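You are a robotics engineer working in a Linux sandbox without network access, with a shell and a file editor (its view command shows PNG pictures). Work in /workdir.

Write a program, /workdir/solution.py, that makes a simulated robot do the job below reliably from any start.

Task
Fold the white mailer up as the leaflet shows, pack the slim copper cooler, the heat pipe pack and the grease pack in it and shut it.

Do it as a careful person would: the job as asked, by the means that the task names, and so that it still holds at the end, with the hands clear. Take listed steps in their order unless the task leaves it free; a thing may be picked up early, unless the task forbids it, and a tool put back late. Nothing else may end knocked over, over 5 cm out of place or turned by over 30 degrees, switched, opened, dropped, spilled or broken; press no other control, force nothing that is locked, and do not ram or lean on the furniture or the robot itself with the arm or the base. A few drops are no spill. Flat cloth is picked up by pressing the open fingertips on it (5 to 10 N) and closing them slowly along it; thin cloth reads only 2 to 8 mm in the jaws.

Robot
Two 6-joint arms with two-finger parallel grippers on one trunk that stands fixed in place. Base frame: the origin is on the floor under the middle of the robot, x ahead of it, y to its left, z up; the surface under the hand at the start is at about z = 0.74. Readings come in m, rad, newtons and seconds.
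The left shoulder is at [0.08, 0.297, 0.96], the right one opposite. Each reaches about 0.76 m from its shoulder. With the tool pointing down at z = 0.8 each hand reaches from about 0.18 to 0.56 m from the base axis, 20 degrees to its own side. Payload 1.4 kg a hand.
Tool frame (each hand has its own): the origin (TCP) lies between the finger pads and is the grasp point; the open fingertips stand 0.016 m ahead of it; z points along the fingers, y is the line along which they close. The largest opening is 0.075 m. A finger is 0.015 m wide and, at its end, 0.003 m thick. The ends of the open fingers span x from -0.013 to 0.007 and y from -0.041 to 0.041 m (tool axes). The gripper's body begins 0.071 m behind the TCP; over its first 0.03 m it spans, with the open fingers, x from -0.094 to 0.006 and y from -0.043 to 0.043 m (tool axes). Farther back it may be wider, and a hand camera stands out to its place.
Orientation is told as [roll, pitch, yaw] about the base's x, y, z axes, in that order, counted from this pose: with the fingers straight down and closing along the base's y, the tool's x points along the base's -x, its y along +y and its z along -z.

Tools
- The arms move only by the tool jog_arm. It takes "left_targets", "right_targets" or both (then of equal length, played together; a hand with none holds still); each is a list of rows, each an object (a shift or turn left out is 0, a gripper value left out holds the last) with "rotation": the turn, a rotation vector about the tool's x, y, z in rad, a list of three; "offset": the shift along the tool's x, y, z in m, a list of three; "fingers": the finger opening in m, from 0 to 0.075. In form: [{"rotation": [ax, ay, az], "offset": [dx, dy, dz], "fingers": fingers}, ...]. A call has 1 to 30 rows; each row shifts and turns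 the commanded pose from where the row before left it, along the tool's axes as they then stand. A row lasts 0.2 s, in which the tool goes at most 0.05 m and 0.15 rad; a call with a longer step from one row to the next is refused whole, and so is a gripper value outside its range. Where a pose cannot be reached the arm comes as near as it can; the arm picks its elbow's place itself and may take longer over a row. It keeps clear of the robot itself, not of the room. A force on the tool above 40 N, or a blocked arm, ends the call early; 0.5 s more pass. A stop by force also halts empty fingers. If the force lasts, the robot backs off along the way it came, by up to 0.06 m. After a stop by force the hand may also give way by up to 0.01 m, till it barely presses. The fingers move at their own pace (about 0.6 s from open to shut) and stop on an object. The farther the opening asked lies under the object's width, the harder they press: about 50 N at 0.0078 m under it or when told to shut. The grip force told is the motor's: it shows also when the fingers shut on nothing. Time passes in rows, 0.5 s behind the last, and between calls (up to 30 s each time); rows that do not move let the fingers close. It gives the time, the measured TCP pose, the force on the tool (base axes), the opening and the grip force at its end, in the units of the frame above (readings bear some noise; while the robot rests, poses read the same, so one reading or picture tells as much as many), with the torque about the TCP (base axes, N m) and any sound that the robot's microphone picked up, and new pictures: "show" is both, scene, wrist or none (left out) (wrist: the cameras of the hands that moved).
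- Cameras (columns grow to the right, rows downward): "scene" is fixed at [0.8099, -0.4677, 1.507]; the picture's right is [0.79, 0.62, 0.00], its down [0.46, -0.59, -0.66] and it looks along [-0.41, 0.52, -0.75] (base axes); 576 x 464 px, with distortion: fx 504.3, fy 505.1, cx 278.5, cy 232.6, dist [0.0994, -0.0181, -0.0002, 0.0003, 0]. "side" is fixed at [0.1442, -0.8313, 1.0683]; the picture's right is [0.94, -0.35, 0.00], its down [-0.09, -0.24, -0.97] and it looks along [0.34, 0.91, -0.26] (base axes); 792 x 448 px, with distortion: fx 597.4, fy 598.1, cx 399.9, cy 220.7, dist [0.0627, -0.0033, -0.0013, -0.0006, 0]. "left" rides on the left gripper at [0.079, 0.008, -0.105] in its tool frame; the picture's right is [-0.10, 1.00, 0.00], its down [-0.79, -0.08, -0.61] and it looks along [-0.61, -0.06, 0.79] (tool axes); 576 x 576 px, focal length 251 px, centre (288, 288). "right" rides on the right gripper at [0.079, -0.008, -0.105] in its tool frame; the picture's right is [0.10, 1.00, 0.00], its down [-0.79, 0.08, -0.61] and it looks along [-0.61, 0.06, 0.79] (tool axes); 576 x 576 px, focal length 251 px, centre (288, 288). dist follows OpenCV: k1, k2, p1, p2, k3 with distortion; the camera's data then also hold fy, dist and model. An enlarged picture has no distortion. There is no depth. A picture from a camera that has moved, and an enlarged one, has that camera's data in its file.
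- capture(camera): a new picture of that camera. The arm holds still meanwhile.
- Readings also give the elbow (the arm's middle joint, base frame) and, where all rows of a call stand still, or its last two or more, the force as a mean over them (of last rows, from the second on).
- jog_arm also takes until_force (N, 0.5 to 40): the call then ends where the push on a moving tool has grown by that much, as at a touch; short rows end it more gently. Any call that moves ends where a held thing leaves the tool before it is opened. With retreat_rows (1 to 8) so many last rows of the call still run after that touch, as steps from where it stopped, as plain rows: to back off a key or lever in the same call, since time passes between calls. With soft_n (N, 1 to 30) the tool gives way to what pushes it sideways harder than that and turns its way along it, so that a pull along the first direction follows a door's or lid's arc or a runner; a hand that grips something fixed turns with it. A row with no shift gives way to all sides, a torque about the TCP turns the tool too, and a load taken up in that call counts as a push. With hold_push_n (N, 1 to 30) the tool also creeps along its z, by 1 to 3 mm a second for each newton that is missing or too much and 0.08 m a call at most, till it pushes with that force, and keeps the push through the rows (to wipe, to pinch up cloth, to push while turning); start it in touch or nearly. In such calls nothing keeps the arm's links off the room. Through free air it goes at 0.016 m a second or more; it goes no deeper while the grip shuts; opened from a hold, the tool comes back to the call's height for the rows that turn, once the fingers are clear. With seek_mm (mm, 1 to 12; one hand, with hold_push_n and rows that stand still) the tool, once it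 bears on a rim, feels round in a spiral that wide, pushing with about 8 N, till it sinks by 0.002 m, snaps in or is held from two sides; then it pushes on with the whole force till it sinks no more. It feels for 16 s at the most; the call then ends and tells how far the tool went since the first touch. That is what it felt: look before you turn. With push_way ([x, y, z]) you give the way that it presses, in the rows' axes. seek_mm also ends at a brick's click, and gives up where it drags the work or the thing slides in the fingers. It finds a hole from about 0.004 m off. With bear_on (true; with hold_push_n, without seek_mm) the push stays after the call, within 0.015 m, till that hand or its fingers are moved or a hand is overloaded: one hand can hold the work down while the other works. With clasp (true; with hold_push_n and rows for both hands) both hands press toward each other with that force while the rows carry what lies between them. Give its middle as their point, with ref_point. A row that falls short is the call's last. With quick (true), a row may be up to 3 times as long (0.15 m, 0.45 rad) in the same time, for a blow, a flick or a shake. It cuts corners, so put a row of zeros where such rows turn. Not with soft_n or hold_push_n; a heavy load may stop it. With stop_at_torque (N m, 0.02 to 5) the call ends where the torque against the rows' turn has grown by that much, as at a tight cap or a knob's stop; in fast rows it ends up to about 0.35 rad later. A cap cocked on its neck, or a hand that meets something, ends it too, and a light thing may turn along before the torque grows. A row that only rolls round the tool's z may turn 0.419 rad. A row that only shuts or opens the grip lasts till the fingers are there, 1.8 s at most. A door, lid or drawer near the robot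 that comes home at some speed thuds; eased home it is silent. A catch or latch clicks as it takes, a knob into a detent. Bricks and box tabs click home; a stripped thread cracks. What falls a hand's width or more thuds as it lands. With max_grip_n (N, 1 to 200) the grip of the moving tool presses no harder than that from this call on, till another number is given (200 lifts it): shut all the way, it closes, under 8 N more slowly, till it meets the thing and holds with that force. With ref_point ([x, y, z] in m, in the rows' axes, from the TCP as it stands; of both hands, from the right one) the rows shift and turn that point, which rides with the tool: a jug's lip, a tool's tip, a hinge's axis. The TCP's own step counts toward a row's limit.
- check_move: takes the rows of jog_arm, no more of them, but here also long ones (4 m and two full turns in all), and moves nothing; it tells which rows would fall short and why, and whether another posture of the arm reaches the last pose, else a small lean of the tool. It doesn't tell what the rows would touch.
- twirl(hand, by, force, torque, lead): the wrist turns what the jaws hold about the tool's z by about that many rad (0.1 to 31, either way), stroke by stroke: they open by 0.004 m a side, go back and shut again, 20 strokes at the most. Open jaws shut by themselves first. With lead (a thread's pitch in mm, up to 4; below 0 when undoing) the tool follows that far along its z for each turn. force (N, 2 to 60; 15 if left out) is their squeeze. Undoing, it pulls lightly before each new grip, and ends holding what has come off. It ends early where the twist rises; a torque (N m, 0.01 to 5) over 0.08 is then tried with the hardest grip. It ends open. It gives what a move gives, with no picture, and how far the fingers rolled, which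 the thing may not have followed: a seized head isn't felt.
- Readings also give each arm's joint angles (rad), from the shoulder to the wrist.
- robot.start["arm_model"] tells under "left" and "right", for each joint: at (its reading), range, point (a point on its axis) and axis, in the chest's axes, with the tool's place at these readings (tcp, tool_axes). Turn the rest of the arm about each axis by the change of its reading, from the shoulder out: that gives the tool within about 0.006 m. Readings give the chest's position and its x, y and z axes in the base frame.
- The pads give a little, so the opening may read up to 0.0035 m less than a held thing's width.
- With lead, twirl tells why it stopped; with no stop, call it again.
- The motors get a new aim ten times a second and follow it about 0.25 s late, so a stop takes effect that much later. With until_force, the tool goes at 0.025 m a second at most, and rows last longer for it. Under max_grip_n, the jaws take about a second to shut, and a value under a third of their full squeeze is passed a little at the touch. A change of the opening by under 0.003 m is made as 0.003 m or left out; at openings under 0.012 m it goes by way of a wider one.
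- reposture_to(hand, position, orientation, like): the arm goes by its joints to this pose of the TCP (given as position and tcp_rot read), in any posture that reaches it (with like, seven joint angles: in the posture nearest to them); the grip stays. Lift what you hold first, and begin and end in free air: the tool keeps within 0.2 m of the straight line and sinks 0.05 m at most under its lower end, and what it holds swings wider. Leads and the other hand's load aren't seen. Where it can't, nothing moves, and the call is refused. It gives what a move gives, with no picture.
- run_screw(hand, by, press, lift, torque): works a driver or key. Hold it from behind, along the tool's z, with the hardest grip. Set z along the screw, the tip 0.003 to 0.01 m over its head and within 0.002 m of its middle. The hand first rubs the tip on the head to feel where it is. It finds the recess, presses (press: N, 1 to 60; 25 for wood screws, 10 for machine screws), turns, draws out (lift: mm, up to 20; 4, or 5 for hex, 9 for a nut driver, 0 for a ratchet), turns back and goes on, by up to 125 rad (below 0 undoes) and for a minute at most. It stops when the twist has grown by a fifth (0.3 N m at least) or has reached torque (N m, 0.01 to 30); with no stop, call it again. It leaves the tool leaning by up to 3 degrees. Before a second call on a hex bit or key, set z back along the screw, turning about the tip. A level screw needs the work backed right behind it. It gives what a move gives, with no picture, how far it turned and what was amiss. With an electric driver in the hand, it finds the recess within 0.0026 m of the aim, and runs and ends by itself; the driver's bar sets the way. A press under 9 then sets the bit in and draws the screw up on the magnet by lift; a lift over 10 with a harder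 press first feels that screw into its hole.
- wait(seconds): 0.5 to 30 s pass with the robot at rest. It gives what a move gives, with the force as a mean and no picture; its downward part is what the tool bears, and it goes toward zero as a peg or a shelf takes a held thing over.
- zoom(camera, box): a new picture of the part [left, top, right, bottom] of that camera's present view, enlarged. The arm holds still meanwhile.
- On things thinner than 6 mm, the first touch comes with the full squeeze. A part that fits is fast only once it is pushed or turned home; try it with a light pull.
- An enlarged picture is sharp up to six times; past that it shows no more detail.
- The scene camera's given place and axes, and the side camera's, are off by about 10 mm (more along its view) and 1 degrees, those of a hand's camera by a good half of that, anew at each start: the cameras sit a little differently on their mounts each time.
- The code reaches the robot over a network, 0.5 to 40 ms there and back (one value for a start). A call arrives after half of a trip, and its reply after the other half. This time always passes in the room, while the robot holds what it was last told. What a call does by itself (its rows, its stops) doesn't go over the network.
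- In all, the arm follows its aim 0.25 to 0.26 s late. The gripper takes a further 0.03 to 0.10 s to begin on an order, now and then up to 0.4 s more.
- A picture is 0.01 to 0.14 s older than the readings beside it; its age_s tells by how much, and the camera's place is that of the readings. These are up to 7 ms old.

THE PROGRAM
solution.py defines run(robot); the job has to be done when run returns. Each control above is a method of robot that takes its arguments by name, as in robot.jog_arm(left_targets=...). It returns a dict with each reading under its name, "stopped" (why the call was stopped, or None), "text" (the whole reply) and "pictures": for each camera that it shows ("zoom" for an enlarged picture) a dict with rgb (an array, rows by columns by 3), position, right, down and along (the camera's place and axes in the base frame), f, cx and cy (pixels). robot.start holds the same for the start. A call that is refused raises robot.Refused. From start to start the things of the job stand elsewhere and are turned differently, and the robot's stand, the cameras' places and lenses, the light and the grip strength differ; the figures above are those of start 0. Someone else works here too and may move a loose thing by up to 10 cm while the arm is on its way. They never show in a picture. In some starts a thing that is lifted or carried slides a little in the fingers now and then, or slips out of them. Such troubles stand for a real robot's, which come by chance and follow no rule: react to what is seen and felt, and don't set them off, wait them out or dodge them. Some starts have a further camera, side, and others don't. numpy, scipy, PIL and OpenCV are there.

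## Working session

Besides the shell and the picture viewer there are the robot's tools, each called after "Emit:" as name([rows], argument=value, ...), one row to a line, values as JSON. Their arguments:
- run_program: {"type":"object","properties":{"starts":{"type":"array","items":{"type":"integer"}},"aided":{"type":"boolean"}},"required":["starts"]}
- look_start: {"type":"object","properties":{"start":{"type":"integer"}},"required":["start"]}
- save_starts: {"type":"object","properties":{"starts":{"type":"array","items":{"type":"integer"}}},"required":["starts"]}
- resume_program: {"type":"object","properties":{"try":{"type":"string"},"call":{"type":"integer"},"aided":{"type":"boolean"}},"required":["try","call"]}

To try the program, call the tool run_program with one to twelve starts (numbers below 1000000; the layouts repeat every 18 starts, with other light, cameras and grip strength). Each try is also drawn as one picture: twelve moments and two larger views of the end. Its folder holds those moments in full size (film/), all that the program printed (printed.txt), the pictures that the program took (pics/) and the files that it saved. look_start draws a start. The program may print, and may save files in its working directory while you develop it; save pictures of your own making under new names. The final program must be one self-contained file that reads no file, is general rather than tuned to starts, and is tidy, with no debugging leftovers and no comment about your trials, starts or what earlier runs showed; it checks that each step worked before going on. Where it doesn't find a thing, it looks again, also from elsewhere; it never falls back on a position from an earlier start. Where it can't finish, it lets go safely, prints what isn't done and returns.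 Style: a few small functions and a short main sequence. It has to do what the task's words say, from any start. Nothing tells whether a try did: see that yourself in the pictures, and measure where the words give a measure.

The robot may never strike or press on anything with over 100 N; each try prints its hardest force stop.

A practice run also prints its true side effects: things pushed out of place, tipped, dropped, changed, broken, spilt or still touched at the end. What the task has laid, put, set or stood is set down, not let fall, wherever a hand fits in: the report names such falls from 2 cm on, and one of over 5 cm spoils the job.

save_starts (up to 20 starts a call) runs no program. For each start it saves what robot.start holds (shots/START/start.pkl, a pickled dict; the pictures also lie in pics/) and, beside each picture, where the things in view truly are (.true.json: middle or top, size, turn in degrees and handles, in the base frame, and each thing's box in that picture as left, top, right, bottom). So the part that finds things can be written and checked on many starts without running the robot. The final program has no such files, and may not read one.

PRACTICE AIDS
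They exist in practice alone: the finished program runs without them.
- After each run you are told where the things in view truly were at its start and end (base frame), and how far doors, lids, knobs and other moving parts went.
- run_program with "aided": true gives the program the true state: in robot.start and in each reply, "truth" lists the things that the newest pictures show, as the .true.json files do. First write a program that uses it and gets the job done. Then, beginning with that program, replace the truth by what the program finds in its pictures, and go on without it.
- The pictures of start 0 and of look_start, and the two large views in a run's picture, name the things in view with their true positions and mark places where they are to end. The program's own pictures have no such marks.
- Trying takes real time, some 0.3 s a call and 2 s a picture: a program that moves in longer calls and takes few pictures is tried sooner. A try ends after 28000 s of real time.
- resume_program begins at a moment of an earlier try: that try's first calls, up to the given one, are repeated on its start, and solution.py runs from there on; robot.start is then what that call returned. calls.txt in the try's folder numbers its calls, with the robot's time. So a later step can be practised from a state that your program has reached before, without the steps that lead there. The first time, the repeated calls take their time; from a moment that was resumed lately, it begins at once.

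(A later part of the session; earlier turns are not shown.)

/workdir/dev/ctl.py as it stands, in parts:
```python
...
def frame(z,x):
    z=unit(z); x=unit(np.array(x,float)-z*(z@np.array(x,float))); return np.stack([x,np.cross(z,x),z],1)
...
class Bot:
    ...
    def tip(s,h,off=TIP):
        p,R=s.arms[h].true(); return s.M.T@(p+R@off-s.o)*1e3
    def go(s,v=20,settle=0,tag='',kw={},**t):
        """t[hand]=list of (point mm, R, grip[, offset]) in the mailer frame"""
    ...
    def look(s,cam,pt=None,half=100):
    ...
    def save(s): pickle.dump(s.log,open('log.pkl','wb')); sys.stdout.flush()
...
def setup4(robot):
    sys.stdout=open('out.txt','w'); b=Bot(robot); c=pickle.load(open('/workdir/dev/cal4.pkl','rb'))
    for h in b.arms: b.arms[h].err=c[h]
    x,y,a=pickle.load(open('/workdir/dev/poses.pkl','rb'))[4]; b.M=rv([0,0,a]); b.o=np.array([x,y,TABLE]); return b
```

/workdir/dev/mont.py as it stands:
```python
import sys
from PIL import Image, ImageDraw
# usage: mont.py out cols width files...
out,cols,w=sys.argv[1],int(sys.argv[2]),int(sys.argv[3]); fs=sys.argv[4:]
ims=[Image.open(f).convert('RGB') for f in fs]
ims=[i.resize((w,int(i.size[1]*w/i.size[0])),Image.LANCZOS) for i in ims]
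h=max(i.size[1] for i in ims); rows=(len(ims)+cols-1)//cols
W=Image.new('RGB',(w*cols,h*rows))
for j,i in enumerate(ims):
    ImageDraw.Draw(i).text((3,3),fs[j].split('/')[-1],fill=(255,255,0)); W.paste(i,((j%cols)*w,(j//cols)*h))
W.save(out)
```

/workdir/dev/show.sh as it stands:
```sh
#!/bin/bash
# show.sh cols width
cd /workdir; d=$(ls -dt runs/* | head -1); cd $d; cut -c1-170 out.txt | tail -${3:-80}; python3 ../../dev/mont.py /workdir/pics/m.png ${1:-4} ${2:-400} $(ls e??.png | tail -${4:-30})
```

```bash
cd /workdir; bash dev/show.sh 5 360
```

```text
 r [  60. -128.  100.] err [ 1.4  0.2 -1.2] F [0.6 1.  3.4] q [ 58.  23. 104.  48.  93. -31.] w 75.0 t 5
 l [-70.  35. 100.] err [-0.2 -3.7 -1. ] F [-2.6 -7.7  1.3] q [ 18.  29. 105.  31.  57.  22.] w 0.0 t 5
 r [  60. -128.    8.] err [-1.4  0.6 -0.5] F [ 3.9 -1.   1.4] q [ 58.  34. 111.  30.  93. -30.] w 75.0 t 8
 l [-70.  35.  10.] err [-0.4 -1.1  0.4] F [-0.9 -5.7  0.8] q [ 17.  42. 109.  15.  57.  22.] w 0.0 t 8
      outer [  58.6 -127.4    7.5] inner [ 58.7 -52.5  11.6] gf 0.2
 r [  60. -128.  -14.] err [-0.7 -0.9 13.2] F [-0.3  0.8 14.3] q [ 58.  35. 112.  28.  93. -30.] w 74.9 t 10
      outer [  59.3 -128.9   -0.8] inner [ 59.4 -54.1   3.1] gf 0.1
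 r [  60. -128.  -14.] err [ 0.3 -5.6 12.8] F [ 1.5 -1.9 16. ] q [ 59.  36. 112.  29.  92. -30.] w 60.4 t 12
      outer [  60.4 -126.3   -0.9] inner [ 60.8 -65.9   1.5] gf 8.1
  >> e01  | ([0.359, 0.013, 0.742], -91.0, 0)
 r [ 60. -62. -12.] err [ 0.8 -2.1 14.5] F [ 4.7 -5.8  8.4] q [ 46.  53.  81.  65.  69. -47.] w 59.1 t 15
      outer [  60.  -115.4   32.7] inner [ 60.8 -64.5   2.7] gf 0.1
  >> e02  | ([0.361, 0.013, 0.742], -91.0, 0)
 r [ 60. -62.  -8.] err [ 0.1 -1.3 11.5] F [ 6.8 -7.1  4.9] q [ 43.  62.  68.  79.  63. -53.] w 59.1 t 17
      outer [  59.4 -108.7   42. ] inner [ 60.1 -63.7   3.8] gf 0.0
  >> e03  | ([0.361, 0.013, 0.742], -91.0, 0)
 r [ 60. -62.   4.] err [-0.3 -5.9  6.7] F [-2.8  1.5 -1.9] q [ 43.  62.  68.  81.  62. -53.] w 74.9 t 18
      outer [  58.7 -118.1   55.7] inner [ 59.8 -62.4   5.7] gf 0.0
  >> e04  | ([0.361, 0.013, 0.742], -91.0, 0)
 r [ 60. -62.  40.] err [ 2.5 -3.  -4.8] F [-5.6  5.7 -2.3] q [ 53.  36. 100.  48.  82. -36.] w 75.0 t 21
      outer [  62.5 -131.3   47.6] inner [ 62.5 -57.6  33.8] gf 0.1
  >> e05  | ([0.361, 0.012, 0.742], -91.0, 0)
 l [-70.  35. -20.] err [ 5.1  3.6 21.1] F [-4.5 -7.3 15.1] q [ 17.  45. 108.  12.  54.  22.] w 0.0 t 23
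 r [  60. -135.    3.] err [-0.2  0.9  0.2] F [ 0.3  0.4 -4. ] q [ 65.  30. 119.  22. 103. -25.] w 75.0 t 26
 r [ 60.  -88.6  38.3] err [ 2.7 -2.1 -3. ] F [-1.3 -0.9 -4.5] q [ 58.  29. 111.  30. 102. -32.] w 75.0 t 28
  >> e06  | ([0.363, 0.007, 0.741], -91.0, 0)
 r [  60. -125.    4.] err [ 3.3 -0.5 -1.3] F [0.3 1.1 2.7] q [ 63.  31. 118.  22. 103. -27.] w 75.0 t 30
  >> e07  | ([0.363, 0.007, 0.741], -91.0, 0)
 r [ 60.  -73.6  47. ] err [ 3.2 -1.6 -4.5] F [ 2.3 -2.9 -0.9] q [ 56.  29. 109.  31. 102. -34.] w 75.0 t 33
  >> e08  | ([0.368, 0.004, 0.741], -88.0, 0)
 r [  60. -125.    4.] err [ 2.2 -0.2 -0.9] F [0.1 0.9 3.1] q [ 63.  31. 118.  22. 103. -27.] w 75.0 t 36
  >> e09  | ([0.369, 0.004, 0.741], -88.0, 0)
 r [ 60.  -56.5  50. ] err [ 2.1 -0.6  0.2] F [ 5.4 -4.6  0.2] q [ 53.  30. 106.  33. 101. -36.] w 75.0 t 39
  >> e10  | ([0.37, 0.003, 0.741], -87.0, 0)
 r [  60. -125.    4.] err [ 2.2 -0.1 -1.4] F [-0.2  0.9  4.1] q [ 63.  31. 118.  22. 103. -26.] w 75.0 t 42
  >> e11  | ([0.37, 0.003, 0.741], -87.0, 0)
 r [ 60.  -39.4  47. ] err [0.5 0.4 0.4] F [ 6.2 -5.3  0.6] q [ 51.  32. 103.  33. 101. -38.] w 75.0 t 46
  >> e12  | ([0.371, 0.003, 0.741], -87.0, 0)
 r [  60. -125.    4.] err [ 2.  -0.1 -1.3] F [0.3 1.3 2.9] q [ 63.  31. 118.  22. 103. -26.] w 75.0 t 50
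  >> e13  | ([0.371, 0.003, 0.741], -87.0, 0)
 r [ 60.  -24.4  38.3] err [ 1.   0.5 -0. ] F [ 5.7 -5.7  1.5] q [ 50.  35. 100.  32. 101. -40.] w 75.0 t 54
  >> e14  | ([0.371, 0.003, 0.741], -87.0, 0)
 r [  60. -125.    4.] err [ 1.6  0.4 -0.2] F [1.1 0.2 4.3] q [ 63.  31. 118.  22. 103. -27.] w 75.0 t 57
  >> e15  | ([0.371, 0.002, 0.741], -87.0, 0)
 r [ 60.  -13.2  25. ] err [-1.   0.2 -0.1] F [ 5.6 -6.3  2.4] q [ 49.  38.  99.  31. 100. -41.] w 75.0 t 62
  >> e16  | ([0.371, 0.002, 0.741], -87.0, 0)
 r [  60. -125.    4.] err [ 2.6  0.5 -1.3] F [-0.4  1.   4. ] q [ 63.  31. 118.  22. 103. -27.] w 75.0 t 66
  >> e17  | ([0.371, 0.002, 0.741], -87.0, 0)
  >> e18  | ([0.371, 0.002, 0.741], -87.0, 0)
  >> e19  | ([0.371, 0.002, 0.741], -87.0, 0)
```

View /workdir/pics/m.png

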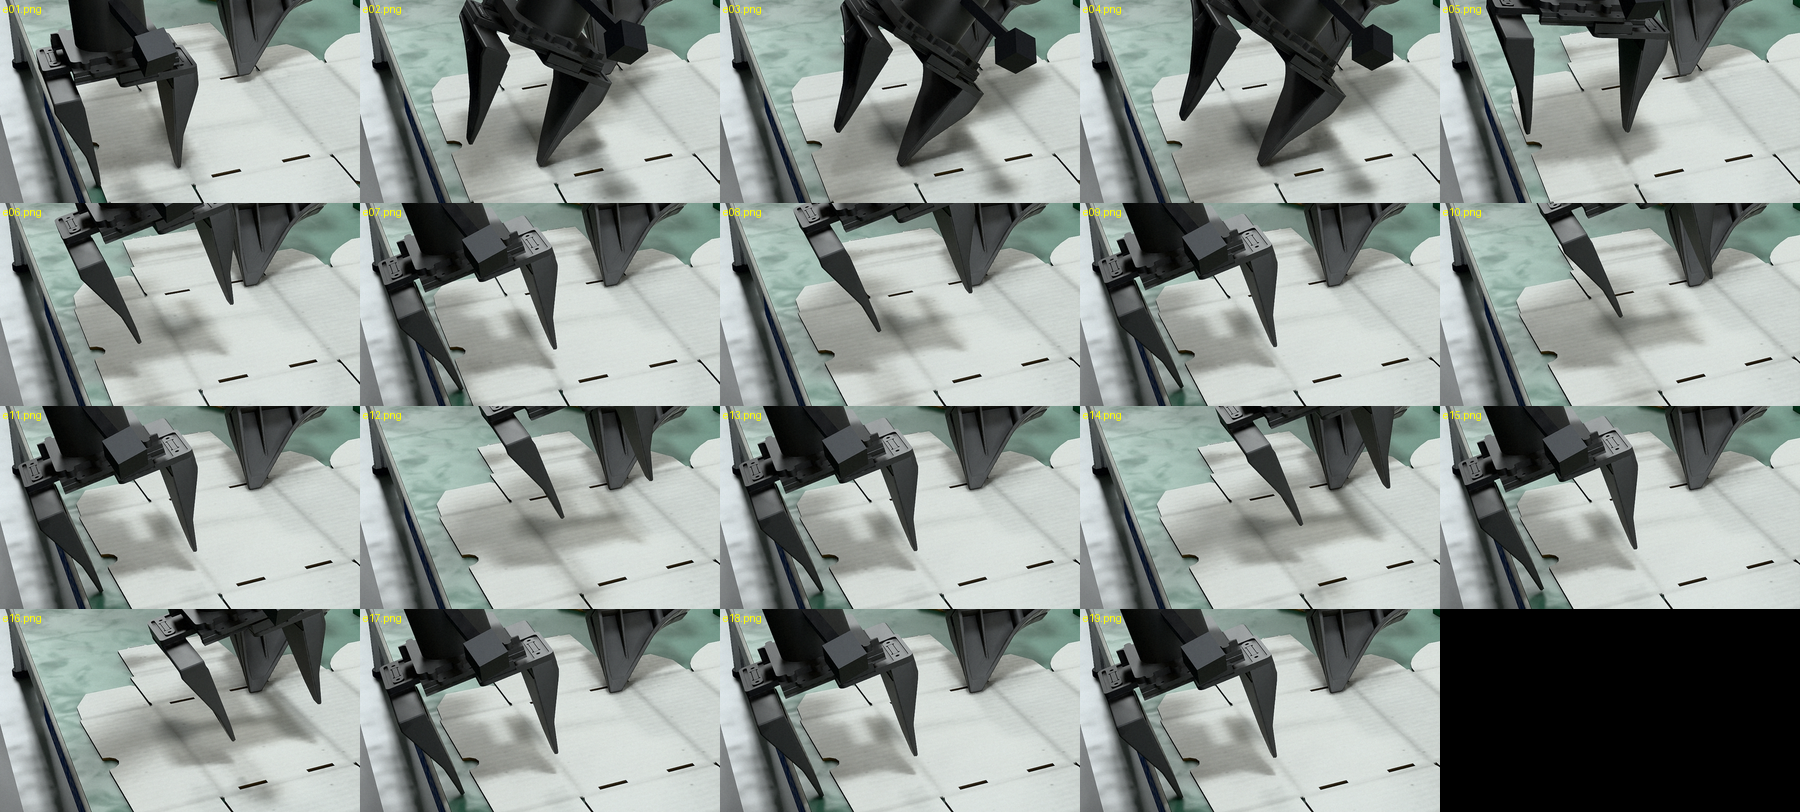

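```bash
cd /workdir; cat > solution.py <<'E'
import sys; sys.path.insert(0,'/workdir/dev')
from ctl import *
def run(robot):
    b=setup4(robot); d=np.radians; c=lambda a:np.cos(d(a)); s=lambda a:np.sin(d(a))
    RF=lambda al:frame([0,c(al),-s(al)],[1,0,0]); 
    IN=lambda g:[.001,-g/2,.016]; OUTF=lambda g:[.001,g/2,.016]
    see=lambda:b.look('side',[20,-50,30],85)
    def rep(): w=b.R.width; print('      outer',b.tip('right',np.array(OUTF(w))),'inner',b.tip('right',np.array(IN(w))),'gf',b.last['right_finger_force'])
    R=RF(86); X=45
    RL=frame([0.7,0,-1],[0,-1,0])
    b.go(v=40,right=([X,-129,100],R,0.075,OUTF(.075)),left=([-75,35,100],RL,0.0))
    b.go(right=([X,-129,8],R,0.075,OUTF(.075)),left=([-75,35,10],RL,0.0),settle=2); rep()
    b.go(v=6,right=([X,-129,-3],R,0.075,OUTF(.075))); rep()
    b.go(v=6,right=([X,-116,-3],R,0.075,OUTF(.075))); rep(); see()
    b.go(v=6,right=([X,-121,-16],RF(88),0.075,OUTF(.075))); rep()
    b.go(v=6,right=([X,-121,-16],RF(88),0.05,OUTF(.075)),kw=dict(max_grip_n=7)); rep(); see()
    w=b.R.width; y=b.tip('right',np.array(IN(w)))[1]
    b.go(v=6,right=[([X,y,-14],RF(al),.05,IN(w)) for al in (89,90,91,92,94,100,110,120)]); rep(); see()
    b.go(v=6,right=[([X,y,-10],RF(al),.05,IN(w)) for al in (130,)]); rep(); see()
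    b.go(v=6,right=([X,y,4],RF(130),.075,IN(w))); rep(); see()
    b.go(v=10,right=([X,y,40],RF(100),.075,IN(w))); rep(); see()
    b.go(v=6,left=([-75,35,-20],RL,0.0))
    R=RF(76); HI=OUTF(.075)
    arc=lambda a,r,R,g=0.075,off=HI:([X,-53-r*c(a),r*s(a)],R,g,off)
    b.go(right=[([X,-135,40],R,0.075,HI),([X,-135,3],R,0.075,HI)],settle=1)
    for A in (50,70,90,110,130,150):
        b.go(v=10,right=[([X,-112,4],R,0.075,HI)]+[arc(a,52,R) for a in range(15,A+1,5)]); see()
        b.go(v=10,right=[arc(a,56,R) for a in range(A,9,-10)]+[([X,-125,4],R,0.075,HI)]); see()
    robot.wait(seconds=10); see()
    robot.wait(seconds=30); see()
    b.save()
E
```

```text
(no output)
```

Emit:
run_program(starts=[4], aided=true)

```text
start 4: the program ran to its end; ended at 125 s after 50 calls; force stops 0; side effects: parcel is still touched; picture: runs/014_start4/film.png
truly, at the start (base frame, m): white mailer middle [0.359, 0.013, 0.741], turned -90.0 degrees; slim copper cooler middle [0.464, 0.322, 0.748], turned 128.0 degrees; white mailer inside top [0.363, 0.013, 0.743], turned -90.0 degrees; heat pipe pack middle [0.448, -0.297, 0.748], turned -32.0 degrees; grease pack middle [0.633, 0.233, 0.748], turned -173.0 degrees; white mailer right outer wall middle [0.358, -0.115, 0.741], turned to -0.0 degrees (shut 90.0, open 0.0); white mailer right front ear middle [0.269, -0.101, 0.741], turned to -0.0 degrees (shut 90.0, open 0.0); white mailer right wall top middle [0.358, -0.152, 0.741], turned to 0.0 degrees (shut 90.0, open 0.0); white mailer right inner wall middle [0.358, -0.189, 0.741], turned to 0.0 degrees (shut 90.0, open 0.0); white mailer right back ear middle [0.448, -0.103, 0.741], turned to 0.0 degrees (shut 90.0, open 0.0); white mailer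 front wall middle [0.269, 0.014, 0.741], turned to 0.0 degrees (shut 90.0, open 0.0); white mailer back wall middle [0.45, 0.012, 0.741], turned to -0.0 degrees (shut 90.0, open 0.0); white mailer right lid wing middle [0.538, -0.096, 0.741], turned to 0.0 degrees (shut 90.0, open 0.0); white mailer left front ear middle [0.271, 0.129, 0.741], turned to -0.0 degrees (shut 90.0, open 0.0); white mailer lid middle [0.539, 0.011, 0.741], turned to -0.0 degrees (shut 90.0, open 0.0); white mailer left outer wall middle [0.361, 0.14, 0.741], turned to -0.0 degrees (shut 90.0, open 0.0)
truly, at the end (base frame, m): white mailer middle [0.365, 0.004, 0.741], turned -91.0 degrees; slim copper cooler middle [0.464, 0.322, 0.748], turned 128.0 degrees; white mailer inside top [0.369, 0.004, 0.743], turned -91.0 degrees; heat pipe pack middle [0.448, -0.297, 0.748], turned -32.0 degrees; grease pack middle [0.633, 0.233, 0.748], turned -173.0 degrees; white mailer front wall middle [0.275, 0.006, 0.742], turned to -0.0 degrees (shut 90.0, open 0.0); white mailer left outer wall middle [0.368, 0.132, 0.741], turned to 0.0 degrees (shut 90.0, open 0.0); white mailer left back ear middle [0.457, 0.117, 0.742], turned to 0.0 degrees (shut 90.0, open 0.0); white mailer right front ear middle [0.274, -0.109, 0.742], turned to 0.0 degrees (shut 90.0, open 0.0); white mailer left wall top middle [0.368, 0.169, 0.742], turned to -0.0 degrees (shut 90.0, open 0.0); white mailer back wall middle [0.456, 0.002, 0.741], turned to 0.0 degrees (shut 90.0, open 0.0); white mailer left inner wall middle [0.369, 0.206, 0.742], turned to -0.0 degrees (shut 90.0, open 0.0); white mailer left front ear middle [0.278, 0.121, 0.742], turned to 0.0 degrees (shut 90.0, open 0.0); white mailer right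 outer wall middle [0.362, -0.123, 0.742], turned to -0.0 degrees (shut 90.0, open 0.0); white mailer left lid wing middle [0.547, 0.108, 0.742], turned to 0.0 degrees (shut 90.0, open 0.0); white mailer right wall top middle [0.362, -0.161, 0.742], turned to -0.0 degrees (shut 90.0, open 0.0)
truly, parts that move: white mailer right outer wall turns from 90 (shut) to 0 (open) degrees: -0 at the start, -0 to 0.1 on the way, -0 at the end; white mailer right front ear turns from 90 (shut) to 0 (open) degrees: -0 at the start, -0 to -0 on the way, 0 at the end; white mailer right wall top turns from 90 (shut) to 0 (open) degrees: 0 at the start, 0 to 0 on the way, -0 at the end; white mailer right inner wall turns from 90 (shut) to 0 (open) degrees: 0 at the start, 0 to 0 on the way, 0 at the end; white mailer right back ear turns from 90 (shut) to 0 (open) degrees: 0 at the start, 0 to 0 on the way, 0 at the end; white mailer front wall turns from 90 (shut) to 0 (open) degrees: 0 at the start, 0 to 0.4 on the way, -0 at the end; white mailer back wall turns from 90 (shut) to 0 (open) degrees: -0 at the start, -0 to -0 on the way, 0 at the end; white mailer right lid wing turns from 90 (shut) to 0 (open) degrees: 0 at the start, 0 to 0 on the way, 0 at the end
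```

```bash
cd /workdir; bash dev/show.sh 5 360
```

```text
 r [  45. -129.  100.] err [ 0.6 -0.1 -0.1] F [0.7 1.2 3.6] q [ 60.  25. 101.  49.  94. -29.] w 75.0 t 5
 l [-75.  35. 100.] err [-0.8 -2.4 -0.9] F [-2.5 -7.3  1.3] q [ 17.  29. 105.  32.  57.  21.] w 0.0 t 5
 r [  45. -129.    8.] err [-1.2  0.5  0.7] F [ 6.1 -2.7  1.7] q [ 60.  36. 108.  31.  94. -29.] w 75.0 t 8
 l [-75.  35.  10.] err [ 0.7 -0.4 -0.6] F [-1.8 -4.7  2.8] q [ 17.  42. 109.  14.  57.  21.] w 0.0 t 8
      outer [  43.8 -128.5    8.7] inner [ 43.6 -53.7  14.2] gf 0.0
 r [  45. -129.   -3.] err [-0.2 -0.1  3.2] F [ 0.  -0.1  7.8] q [ 60.  37. 109.  30.  94. -29.] w 74.9 t 10
      outer [  44.8 -129.     0.2] inner [ 44.8 -54.3   5.6] gf 0.1
 r [  45. -116.   -3.] err [ 1.9 -8.1  3.1] F [ 6.  -5.7  3.1] q [ 59.  38. 107.  31.  93. -30.] w 75.0 t 11
      outer [  46.9 -124.1    0.1] inner [ 47.  -49.2   3.5] gf 0.1
  >> e01  | ([0.36, 0.013, 0.742], -90.0, 0)
 r [  45. -121.  -16.] err [ 1.4 -3.  15.3] F [ 7.1 -7.4 12.3] q [ 58.  39. 106.  32.  92. -30.] w 74.9 t 12
      outer [  46.4 -123.9   -0.7] inner [ 46.3 -49.    1.4] gf 0.1
 r [  45. -121.  -16.] err [ 1.2 -3.2 15.2] F [ 4.7 -7.2 12.5] q [ 58.  39. 106.  32.  92. -30.] w 72.8 t 18
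      outer [  46.2 -123.1   -0.7] inner [ 46.  -50.4   1.1] gf 5.8
  >> e02 FW=0.4 | ([0.361, 0.013, 0.741], -90.0, 0)
 r [ 45.  -50.4 -14. ] err [-1.6  4.1 11.9] F [ 5.7 -6.6  4.9] q [ 47.  57.  74.  67.  69. -46.] w 49.0 t 22
      outer [ 43.2 -99.2  28. ] inner [ 43.4 -56.6   3.8] gf 0.0
  >> e03  | ([0.362, 0.014, 0.742], -91.0, 0)
 r [ 45.  -50.4 -10. ] err [-1.2  3.3  6.6] F [ 7.3 -8.8  4.1] q [ 44.  66.  60.  81.  63. -53.] w 49.0 t 23
      outer [ 43.9 -94.   35.4] inner [ 43.8 -56.2   4.2] gf 0.0
  >> e04  | ([0.362, 0.013, 0.742], -91.0, 0)
 r [ 45.  -50.4   4. ] err [-0.6 -3.5  3.1] F [-1.1 -0.  -2.8] q [ 44.  66.  60.  84.  62. -53.] w 74.9 t 25
      outer [  43.6 -108.9   56.2] inner [ 44.4 -53.    6.4] gf 0.1
  >> e05  | ([0.362, 0.013, 0.742], -91.0, 0)
 r [ 45.  -50.4  40. ] err [ 1.3 -1.5 -3.2] F [-6.5  5.1 -2.5] q [ 54.  39.  95.  50.  82. -36.] w 75.0 t 27
      outer [  46.1 -124.6   50.2] inner [ 46.4 -50.8  36.6] gf 0.1
  >> e06  | ([0.362, 0.013, 0.742], -91.0, 0)
 l [-75.  35. -20.] err [ 6.8  3.3 21. ] F [-4.3 -5.8 13.7] q [ 17.  44. 108.  12.  54.  21.] w 0.0 t 29
 r [  45. -135.    3.] err [ 5.6 -1.4 -1.2] F [ 1.2 -2.  -2.8] q [ 65.  33. 115.  24. 103. -24.] w 75.0 t 32
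 r [ 45.  -86.4  39.8] err [ 3.4 -1.3 -3.3] F [ 0.2 -0.9 -5.1] q [ 58.  31. 107.  32. 102. -31.] w 75.0 t 35
  >> e07  | ([0.364, 0.007, 0.741], -91.0, 0)
 r [  45. -125.    4.] err [ 0.7 -0.2  0.2] F [-4.1  2.8 -0.3] q [ 64.  33. 114.  24. 103. -25.] w 75.0 t 38
  >> e08  | ([0.364, 0.007, 0.741], -91.0, 0)
 r [ 45.  -70.8  48.9] err [ 0.3 -0.  -0.4] F [ 5.6 -4.2 -0.1] q [ 56.  32. 104.  34. 102. -33.] w 75.0 t 42
  >> e09  | ([0.364, 0.007, 0.741], -91.0, 0)
 r [  45. -125.    4.] err [ 0.2 -0.8  0.2] F [-2.7  1.9 -0.5] q [ 64.  33. 114.  24. 103. -25.] w 75.0 t 44
  >> e10  | ([0.364, 0.006, 0.741], -91.0, 0)
 r [ 45. -53.  52.] err [ 0.9 -1.  -0. ] F [ 6.4 -4.2  0.2] q [ 54.  32. 101.  35. 101. -35.] w 75.0 t 49
  >> e11  | ([0.364, 0.006, 0.741], -91.0, 0)
 r [  45. -125.    4.] err [-0.  -2.1 -0.4] F [-4.7  3.  -0.7] q [ 65.  33. 114.  24. 103. -25.] w 75.0 t 52
  >> e12  | ([0.364, 0.006, 0.741], -91.0, 0)
 r [ 45.  -35.2  48.9] err [ 1.4 -1.2 -0. ] F [ 6.2 -5.5  0.7] q [ 52.  35.  98.  36. 101. -37.] w 75.0 t 58
  >> e13  | ([0.364, 0.006, 0.741], -91.0, 0)
 r [  45. -125.    4.] err [ 0.4 -1.4 -0.1] F [-3.2  1.8  0. ] q [ 64.  33. 114.  24. 103. -25.] w 75.0 t 61
  >> e14  | ([0.364, 0.006, 0.741], -91.0, 0)
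 r [ 45.  -19.6  39.8] err [ 0.  -1.  -0.1] F [ 6.1 -5.7  1.8] q [ 51.  38.  96.  35. 101. -39.] w 75.0 t 68
  >> e15  | ([0.365, 0.005, 0.741], -91.0, 0)
 r [  45. -125.    4.] err [ 1.6 -1.3  0.7] F [-3.6  2.5 -1.3] q [ 64.  33. 114.  24. 103. -25.] w 75.0 t 72
  >> e16  | ([0.365, 0.005, 0.741], -91.0, 0)
 r [45. -8. 26.] err [ 0.4 -0.8  0.5] F [ 6.  -6.   1.3] q [ 49.  41.  94.  33. 101. -40.] w 75.0 t 79
  >> e17  | ([0.365, 0.005, 0.741], -91.0, 0)
 r [  45. -125.    4.] err [ 2.4 -1.3  0. ] F [-3.6  2.8 -0.9] q [ 64.  33. 114.  24. 103. -25.] w 75.0 t 84
  >> e18  | ([0.365, 0.005, 0.741], -91.0, 0)
  >> e19  | ([0.365, 0.005, 0.741], -91.0, 0)
  >> e20  | ([0.365, 0.004, 0.741], -91.0, 0)
```

View /workdir/pics/m.png

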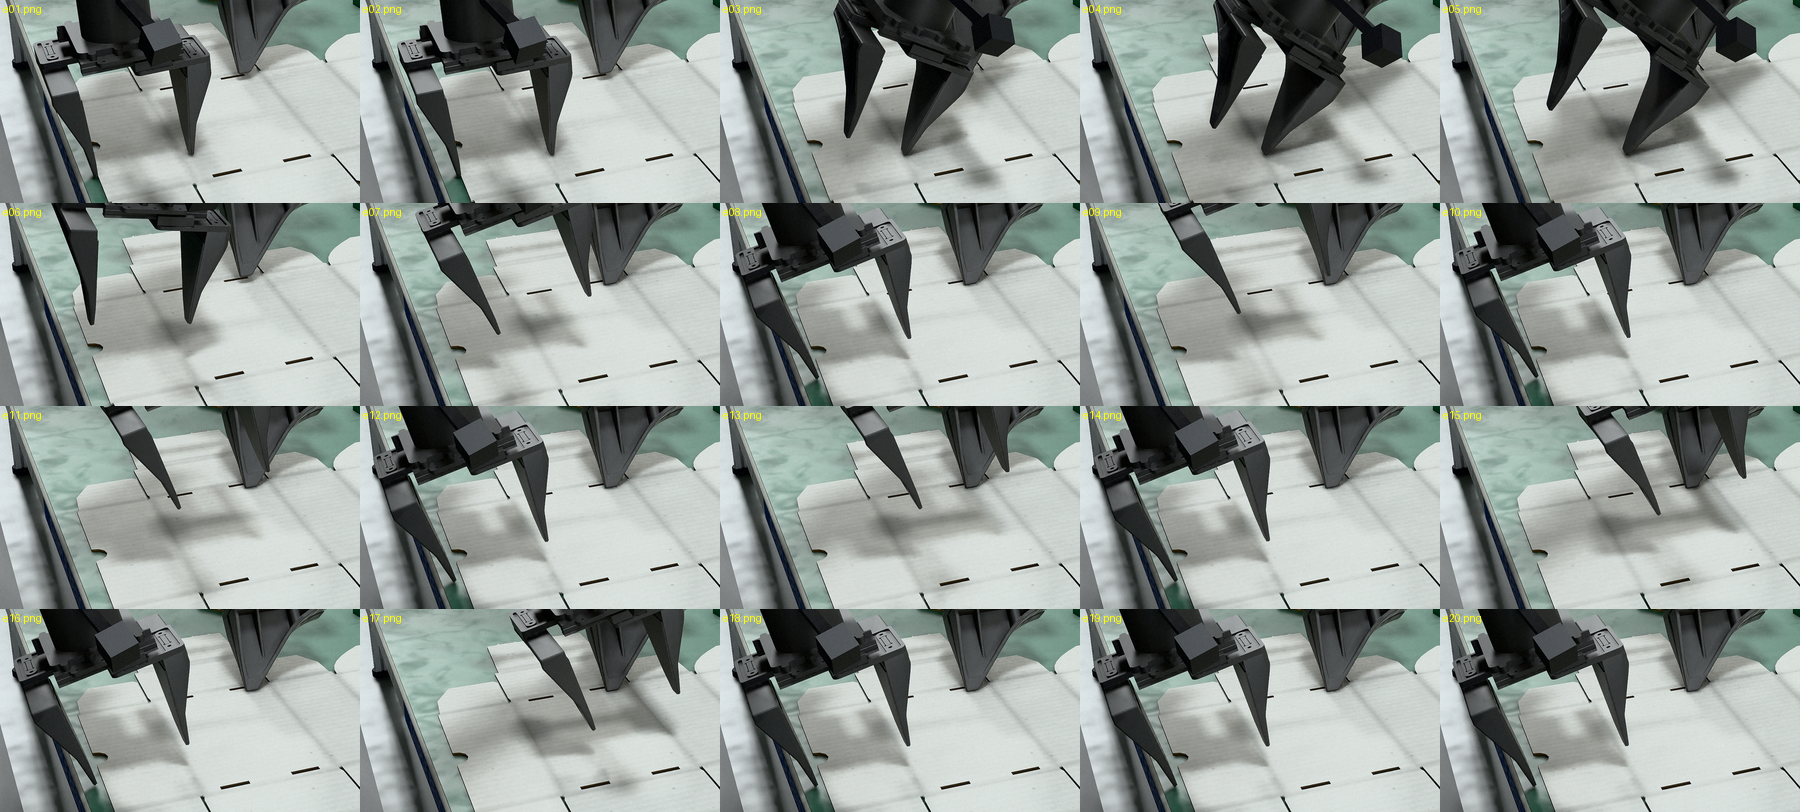

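```bash
cd /workdir; cat > solution.py <<'E'
import sys; sys.path.insert(0,'/workdir/dev')
from ctl import *
def run(robot):
    b=setup4(robot); d=np.radians; c=lambda a:np.cos(d(a)); s=lambda a:np.sin(d(a))
    RF=lambda al:frame([0,c(al),-s(al)],[1,0,0]); 
    IN=lambda g:[.001,-g/2,.016]; OUTF=lambda g:[.001,g/2,.016]
    see=lambda:b.look('side',[X,-121,5],16)
    def rep(): w=b.R.width; print('      outer',b.tip('right',np.array(OUTF(w))),'inner',b.tip('right',np.array(IN(w))),'gf',b.last['right_finger_force'])
    R=RF(87); X=45
    b.go(v=40,right=([X,-129,100],R,0.075,OUTF(.075)))
    for F,Z in ((7,-18),(12,-24)):
        b.go(right=([X,-128,12],R,0.075,OUTF(.075)),settle=2)
        b.go(v=6,right=([X,-128,Z],R,0.075,OUTF(.075))); rep(); see()
        b.go(v=6,right=([X,-128,Z],R,0.05,OUTF(.075)),kw=dict(max_grip_n=F)); rep(); see()
        w=b.R.width; y=b.tip('right',np.array(IN(w)))[1]
        for al in (88,89,90,91,92,94):
            b.go(v=6,right=[([X,y,Z+3],RF(al),.05,IN(w))]); rep(); see()
        b.go(v=6,right=([X,y,20],RF(87),.075,IN(w)))
    b.save()
E
```

```text
(no output)
```

Emit:
run_program(starts=[4], aided=true)

```text
start 4: the program ran to its end; ended at 45 s after 41 calls; force stops 0; side effects: none; picture: runs/015_start4/film.png
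truly, at the start (base frame, m): white mailer middle [0.359, 0.013, 0.741], turned -90.0 degrees; slim copper cooler middle [0.464, 0.322, 0.748], turned 128.0 degrees; white mailer inside top [0.363, 0.013, 0.743], turned -90.0 degrees; heat pipe pack middle [0.448, -0.297, 0.748], turned -32.0 degrees; grease pack middle [0.633, 0.233, 0.748], turned -173.0 degrees; white mailer right outer wall middle [0.358, -0.115, 0.741], turned to -0.0 degrees (shut 90.0, open 0.0); white mailer right front ear middle [0.269, -0.101, 0.741], turned to -0.0 degrees (shut 90.0, open 0.0); white mailer right wall top middle [0.358, -0.152, 0.741], turned to 0.0 degrees (shut 90.0, open 0.0); white mailer right inner wall middle [0.358, -0.189, 0.741], turned to 0.0 degrees (shut 90.0, open 0.0); white mailer right back ear middle [0.448, -0.103, 0.741], turned to 0.0 degrees (shut 90.0, open 0.0); white mailer front wall middle [0.269, 0.014, 0.741], turned to 0.0 degrees (shut 90.0, open 0.0); white mailer back wall middle [0.45, 0.012, 0.741], turned to -0.0 degrees (shut 90.0, open 0.0); white mailer right lid wing middle [0.538, -0.096, 0.741], turned to 0.0 degrees (shut 90.0, open 0.0); white mailer left front ear middle [0.271, 0.129, 0.741], turned to -0.0 degrees (shut 90.0, open 0.0); white mailer lid middle [0.539, 0.011, 0.741], turned to -0.0 degrees (shut 90.0, open 0.0); white mailer left outer wall middle [0.361, 0.14, 0.741], turned to -0.0 degrees (shut 90.0, open 0.0)
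truly, at the end (base frame, m): white mailer middle [0.361, 0.011, 0.742], turned -91.0 degrees; slim copper cooler middle [0.464, 0.322, 0.748], turned 128.0 degrees; white mailer inside top [0.365, 0.011, 0.743], turned -91.0 degrees; heat pipe pack middle [0.448, -0.297, 0.748], turned -32.0 degrees; grease pack middle [0.633, 0.233, 0.748], turned -173.0 degrees; white mailer front wall middle [0.271, 0.012, 0.742], turned to 0.0 degrees (shut 90.0, open 0.0); white mailer right front ear middle [0.27, -0.103, 0.742], turned to 0.1 degrees (shut 90.0, open 0.0); white mailer right outer wall middle [0.359, -0.116, 0.742], turned to 0.0 degrees (shut 90.0, open 0.0); white mailer right wall top middle [0.358, -0.154, 0.742], turned to -0.0 degrees (shut 90.0, open 0.0); white mailer left front ear middle [0.273, 0.127, 0.742], turned to 0.0 degrees (shut 90.0, open 0.0); white mailer right inner wall middle [0.358, -0.191, 0.742], turned to -0.0 degrees (shut 90.0, open 0.0); white mailer back wall middle [0.451, 0.01, 0.742], turned to -0.0 degrees (shut 90.0, open 0.0); white mailer right back ear middle [0.448, -0.105, 0.742], turned to 0.0 degrees (shut 90.0, open 0.0); white mailer left outer wall middle [0.363, 0.139, 0.742], turned to 0.0 degrees (shut 90.0, open 0.0); white mailer left wall top middle [0.363, 0.176, 0.742], turned to -0.0 degrees (shut 90.0, open 0.0); white mailer left back ear middle [0.452, 0.125, 0.742], turned to 0.0 degrees (shut 90.0, open 0.0)
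truly, parts that move: white mailer right outer wall turns from 90 (shut) to 0 (open) degrees: -0 at the start, -0 to -0 on the way, 0 at the end; white mailer right front ear turns from 90 (shut) to 0 (open) degrees: -0 at the start, -0 to 0.1 on the way, 0.1 at the end; white mailer right wall top turns from 90 (shut) to 0 (open) degrees: 0 at the start, 0 to 0 on the way, -0 at the end; white mailer right inner wall turns from 90 (shut) to 0 (open) degrees: 0 at the start, 0 to 0 on the way, -0 at the end; white mailer right back ear turns from 90 (shut) to 0 (open) degrees: 0 at the start, 0 to 0 on the way, 0 at the end; white mailer front wall turns from 90 (shut) to 0 (open) degrees: 0 at the start, 0 to 5 on the way, 0 at the end; white mailer back wall turns from 90 (shut) to 0 (open) degrees: -0 at the start, -0 to -0 on the way, -0 at the end; white mailer right lid wing turns from 90 (shut) to 0 (open) degrees: 0 at the start, 0 to 0 on the way, 0 at the end
```

```bash
cd /workdir; bash dev/show.sh 4 400 | grep -v '^ r'
```

```text
      outer [  46.9 -131.5   -1.4] inner [ 46.7 -56.7   2.1] gf 0.0
  >> e01  | ([0.359, 0.013, 0.741], -90.0, 0)
      outer [  46.4 -127.3   -1.1] inner [ 46.2 -64.9   1.3] gf 7.0
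  >> e02  | ([0.358, 0.013, 0.742], -91.0, 0)
      outer [  45.4 -129.6   -0.8] inner [ 45.1 -67.1   1.5] gf 7.1
  >> e03  | ([0.358, 0.013, 0.742], -91.0, 0)
      outer [  46.9 -127.6   -0.5] inner [ 46.7 -65.2   1.2] gf 6.4
  >> e04 FW=0.4 | ([0.358, 0.013, 0.742], -91.0, 0)
      outer [  46.9 -127.3   -0.3] inner [ 46.6 -64.9   1.2] gf 7.1
  >> e05 FW=0.6 | ([0.358, 0.013, 0.742], -91.0, 0)
      outer [  46.6 -127.     1.6] inner [ 46.5 -64.5   1.6] gf 6.9
  >> e06 FW=2.0 | ([0.358, 0.013, 0.741], -91.0, 0)
      outer [  46.4 -127.2    2.4] inner [ 46.2 -64.7   1.5] gf 6.7
  >> e07 FW=2.8 | ([0.358, 0.013, 0.741], -91.0, 0)
      outer [  46.7 -127.2    4.7] inner [ 46.4 -64.7   1.6] gf 6.9
  >> e08 FW=4.8 | ([0.358, 0.013, 0.741], -91.0, 0)
      outer [  46.3 -130.5   -1.7] inner [ 46.4 -55.7   1.5] gf 0.0
  >> e09  | ([0.359, 0.013, 0.742], -90.0, 0)
      outer [  46.4 -127.1   -1.2] inner [ 46.3 -64.1   1.2] gf 10.9
  >> e10  | ([0.357, 0.013, 0.742], -91.0, 0)
      outer [  45.7 -129.2   -1.2] inner [ 45.5 -66.3   1. ] gf 10.6
  >> e11  | ([0.357, 0.013, 0.742], -91.0, 0)
      outer [  46.7 -127.4   -0.9] inner [ 46.6 -64.5   1. ] gf 10.3
  >> e12  | ([0.357, 0.013, 0.742], -91.0, 0)
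      outer [  46.7 -127.9   -0.5] inner [ 46.5 -65.1   0.7] gf 10.2
  >> e13 FW=0.7 | ([0.357, 0.013, 0.742], -91.0, 0)
      outer [  46.5 -127.4    0.7] inner [ 46.4 -64.5   0.8] gf 10.5
  >> e14 FW=1.7 | ([0.358, 0.013, 0.742], -91.0, 0)
      outer [  46.2 -127.3    2.4] inner [ 46.  -64.4   1.5] gf 10.0
  >> e15 FW=2.7 | ([0.358, 0.013, 0.742], -91.0, 0)
      outer [  46.3 -127.2    5. ] inner [ 46.1 -64.4   1.6] gf 9.9
  >> e16 FW=5.0 | ([0.358, 0.013, 0.742], -91.0, 0)
```

View /workdir/pics/m.png

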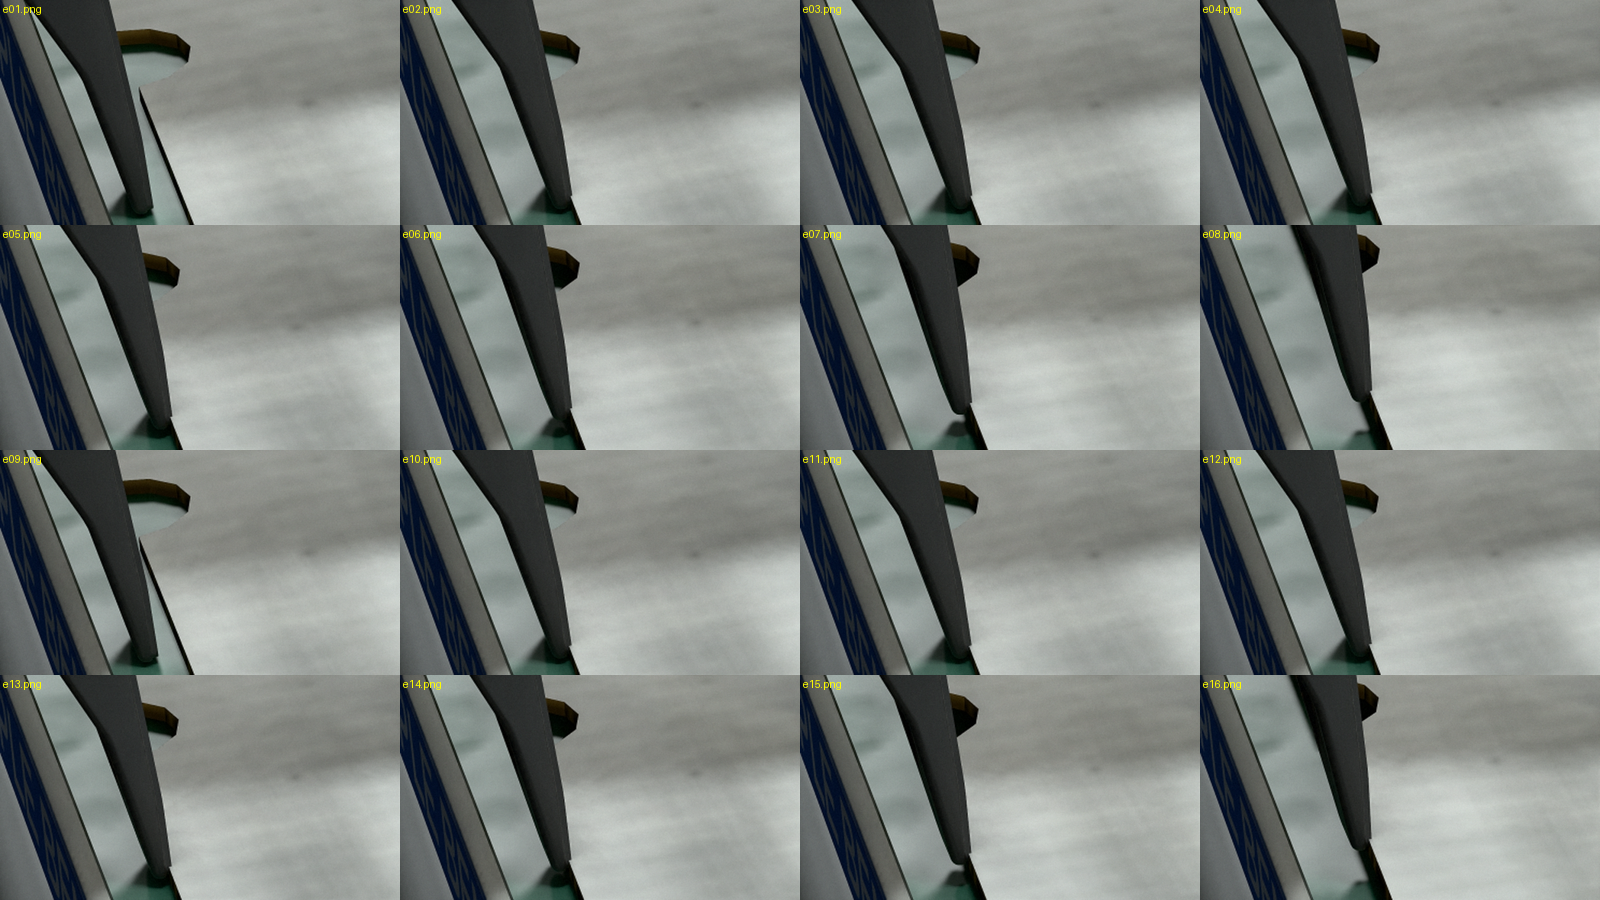

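```bash
cd /workdir; cat > solution.py <<'E'
import sys; sys.path.insert(0,'/workdir/dev')
from ctl import *
def run(robot):
    b=setup4(robot); d=np.radians; c=lambda a:np.cos(d(a)); s=lambda a:np.sin(d(a))
    RF=lambda al:frame([0,c(al),-s(al)],[1,0,0]); 
    IN=lambda g:[.001,-g/2,.016]; OUTF=lambda g:[.001,g/2,.016]
    see=lambda:b.look('side',[20,-50,30],85)
    def rep(): w=b.R.width; print('      outer',b.tip('right',np.array(OUTF(w))),'inner',b.tip('right',np.array(IN(w))),'gf',b.last['right_finger_force'])
    R=RF(87); X=45; F,Z=11,-24
    RL=frame([0.7,0,-1],[0,-1,0])
    b.go(v=40,right=([X,-129,100],R,0.075,OUTF(.075)),left=([-75,35,100],RL,0.0))
    b.go(right=([X,-127,10],R,0.075,OUTF(.075)),left=([-75,35,10],RL,0.0),settle=2); rep()
    b.go(v=6,right=([X,-127,Z],R,0.075,OUTF(.075))); rep()
    b.go(v=6,right=([X,-127,Z],R,0.05,OUTF(.075)),kw=dict(max_grip_n=F)); rep(); see()
    w=b.R.width; y=b.tip('right',np.array(IN(w)))[1]
    for als in ((89,90,91),(92,94),(100,110),(120,130)):
        b.go(v=6,right=[([X,y,Z+3],RF(al),.05,IN(w)) for al in als]); rep(); see()
    b.go(v=6,right=([X,y,8],RF(130),.075,IN(w))); rep(); see()
    b.go(v=10,right=([X,y,40],RF(100),.075,IN(w))); rep(); see()
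    b.go(v=6,left=([-75,35,-20],RL,0.0))
    R=RF(76); HI=OUTF(.075)
    arc=lambda a,r,R,g=0.075,off=HI:([X,-53-r*c(a),r*s(a)],R,g,off)
    b.go(right=[([X,-135,40],R,0.075,HI),([X,-135,3],R,0.075,HI)],settle=1)
    for A in (50,70,90,110,130,150):
        b.go(v=10,right=[([X,-112,4],R,0.075,HI)]+[arc(a,52,R) for a in range(15,A+1,5)]); see()
        b.go(v=10,right=[arc(a,56,R) for a in range(A,9,-10)]+[([X,-125,4],R,0.075,HI)]); see()
    robot.wait(seconds=10); see()
    robot.wait(seconds=30); see()
    b.save()
E
```

```text
(no output)
```

Emit:
run_program(starts=[4], aided=true)

```text
start 4: the program ran to its end; ended at 125 s after 51 calls; force stops 0; side effects: parcel is still touched; picture: runs/016_start4/film.png
truly, at the start (base frame, m): white mailer middle [0.359, 0.013, 0.741], turned -90.0 degrees; slim copper cooler middle [0.464, 0.322, 0.748], turned 128.0 degrees; white mailer inside top [0.363, 0.013, 0.743], turned -90.0 degrees; heat pipe pack middle [0.448, -0.297, 0.748], turned -32.0 degrees; grease pack middle [0.633, 0.233, 0.748], turned -173.0 degrees; white mailer right outer wall middle [0.358, -0.115, 0.741], turned to -0.0 degrees (shut 90.0, open 0.0); white mailer right front ear middle [0.269, -0.101, 0.741], turned to -0.0 degrees (shut 90.0, open 0.0); white mailer right wall top middle [0.358, -0.152, 0.741], turned to 0.0 degrees (shut 90.0, open 0.0); white mailer right inner wall middle [0.358, -0.189, 0.741], turned to 0.0 degrees (shut 90.0, open 0.0); white mailer right back ear middle [0.448, -0.103, 0.741], turned to 0.0 degrees (shut 90.0, open 0.0); white mailer front wall middle [0.269, 0.014, 0.741], turned to 0.0 degrees (shut 90.0, open 0.0); white mailer back wall middle [0.45,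 0.012, 0.741], turned to -0.0 degrees (shut 90.0, open 0.0); white mailer right lid wing middle [0.538, -0.096, 0.741], turned to 0.0 degrees (shut 90.0, open 0.0); white mailer left front ear middle [0.271, 0.129, 0.741], turned to -0.0 degrees (shut 90.0, open 0.0); white mailer lid middle [0.539, 0.011, 0.741], turned to -0.0 degrees (shut 90.0, open 0.0); white mailer left outer wall middle [0.361, 0.14, 0.741], turned to -0.0 degrees (shut 90.0, open 0.0)
truly, at the end (base frame, m): white mailer middle [0.36, 0.004, 0.741], turned -91.0 degrees; slim copper cooler middle [0.464, 0.322, 0.748], turned 128.0 degrees; white mailer inside top [0.364, 0.004, 0.743], turned -91.0 degrees; heat pipe pack middle [0.448, -0.297, 0.748], turned -32.0 degrees; grease pack middle [0.633, 0.233, 0.748], turned -173.0 degrees; white mailer left back ear middle [0.451, 0.118, 0.742], turned to 0.0 degrees (shut 90.0, open 0.0); white mailer left outer wall middle [0.362, 0.131, 0.741], turned to 0.0 degrees (shut 90.0, open 0.0); white mailer front wall middle [0.271, 0.005, 0.747], turned to 9.4 degrees (shut 90.0, open 0.0); white mailer left wall top middle [0.363, 0.169, 0.742], turned to 0.0 degrees (shut 90.0, open 0.0); white mailer back wall middle [0.451, 0.003, 0.741], turned to 0.0 degrees (shut 90.0, open 0.0); white mailer right front ear middle [0.27, -0.11, 0.747], turned to -0.0 degrees (shut 90.0, open 0.0); white mailer left inner wall middle [0.363, 0.205, 0.742], turned to -0.0 degrees (shut 90.0, open 0.0); white mailer left front ear middle [0.273, 0.12, 0.747], turned to -0.0 degrees (shut 90.0, open 0.0); white mailer left lid wing middle [0.541, 0.109, 0.742], turned to 0.0 degrees (shut 90.0, open 0.0); white mailer right outer wall middle [0.359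, -0.124, 0.742], turned to -0.0 degrees (shut 90.0, open 0.0); white mailer lid middle [0.54, 0.001, 0.741], turned to -0.0 degrees (shut 90.0, open 0.0)
truly, parts that move: white mailer right outer wall turns from 90 (shut) to 0 (open) degrees: -0 at the start, -0 to -0 on the way, -0 at the end; white mailer right front ear turns from 90 (shut) to 0 (open) degrees: -0 at the start, -0 to -0 on the way, -0 at the end; white mailer right wall top turns from 90 (shut) to 0 (open) degrees: 0 at the start, 0 to 0 on the way, 0 at the end; white mailer right inner wall turns from 90 (shut) to 0 (open) degrees: 0 at the start, 0 to 0 on the way, 0 at the end; white mailer right back ear turns from 90 (shut) to 0 (open) degrees: 0 at the start, 0 to 0 on the way, 0 at the end; white mailer front wall turns from 90 (shut) to 0 (open) degrees: 0 at the start, 0 to 34.9 on the way, 9.4 at the end; white mailer back wall turns from 90 (shut) to 0 (open) degrees: -0 at the start, -0 to -0 on the way, 0 at the end; white mailer right lid wing turns from 90 (shut) to 0 (open) degrees: 0 at the start, 0 to 0 on the way, 0 at the end
```

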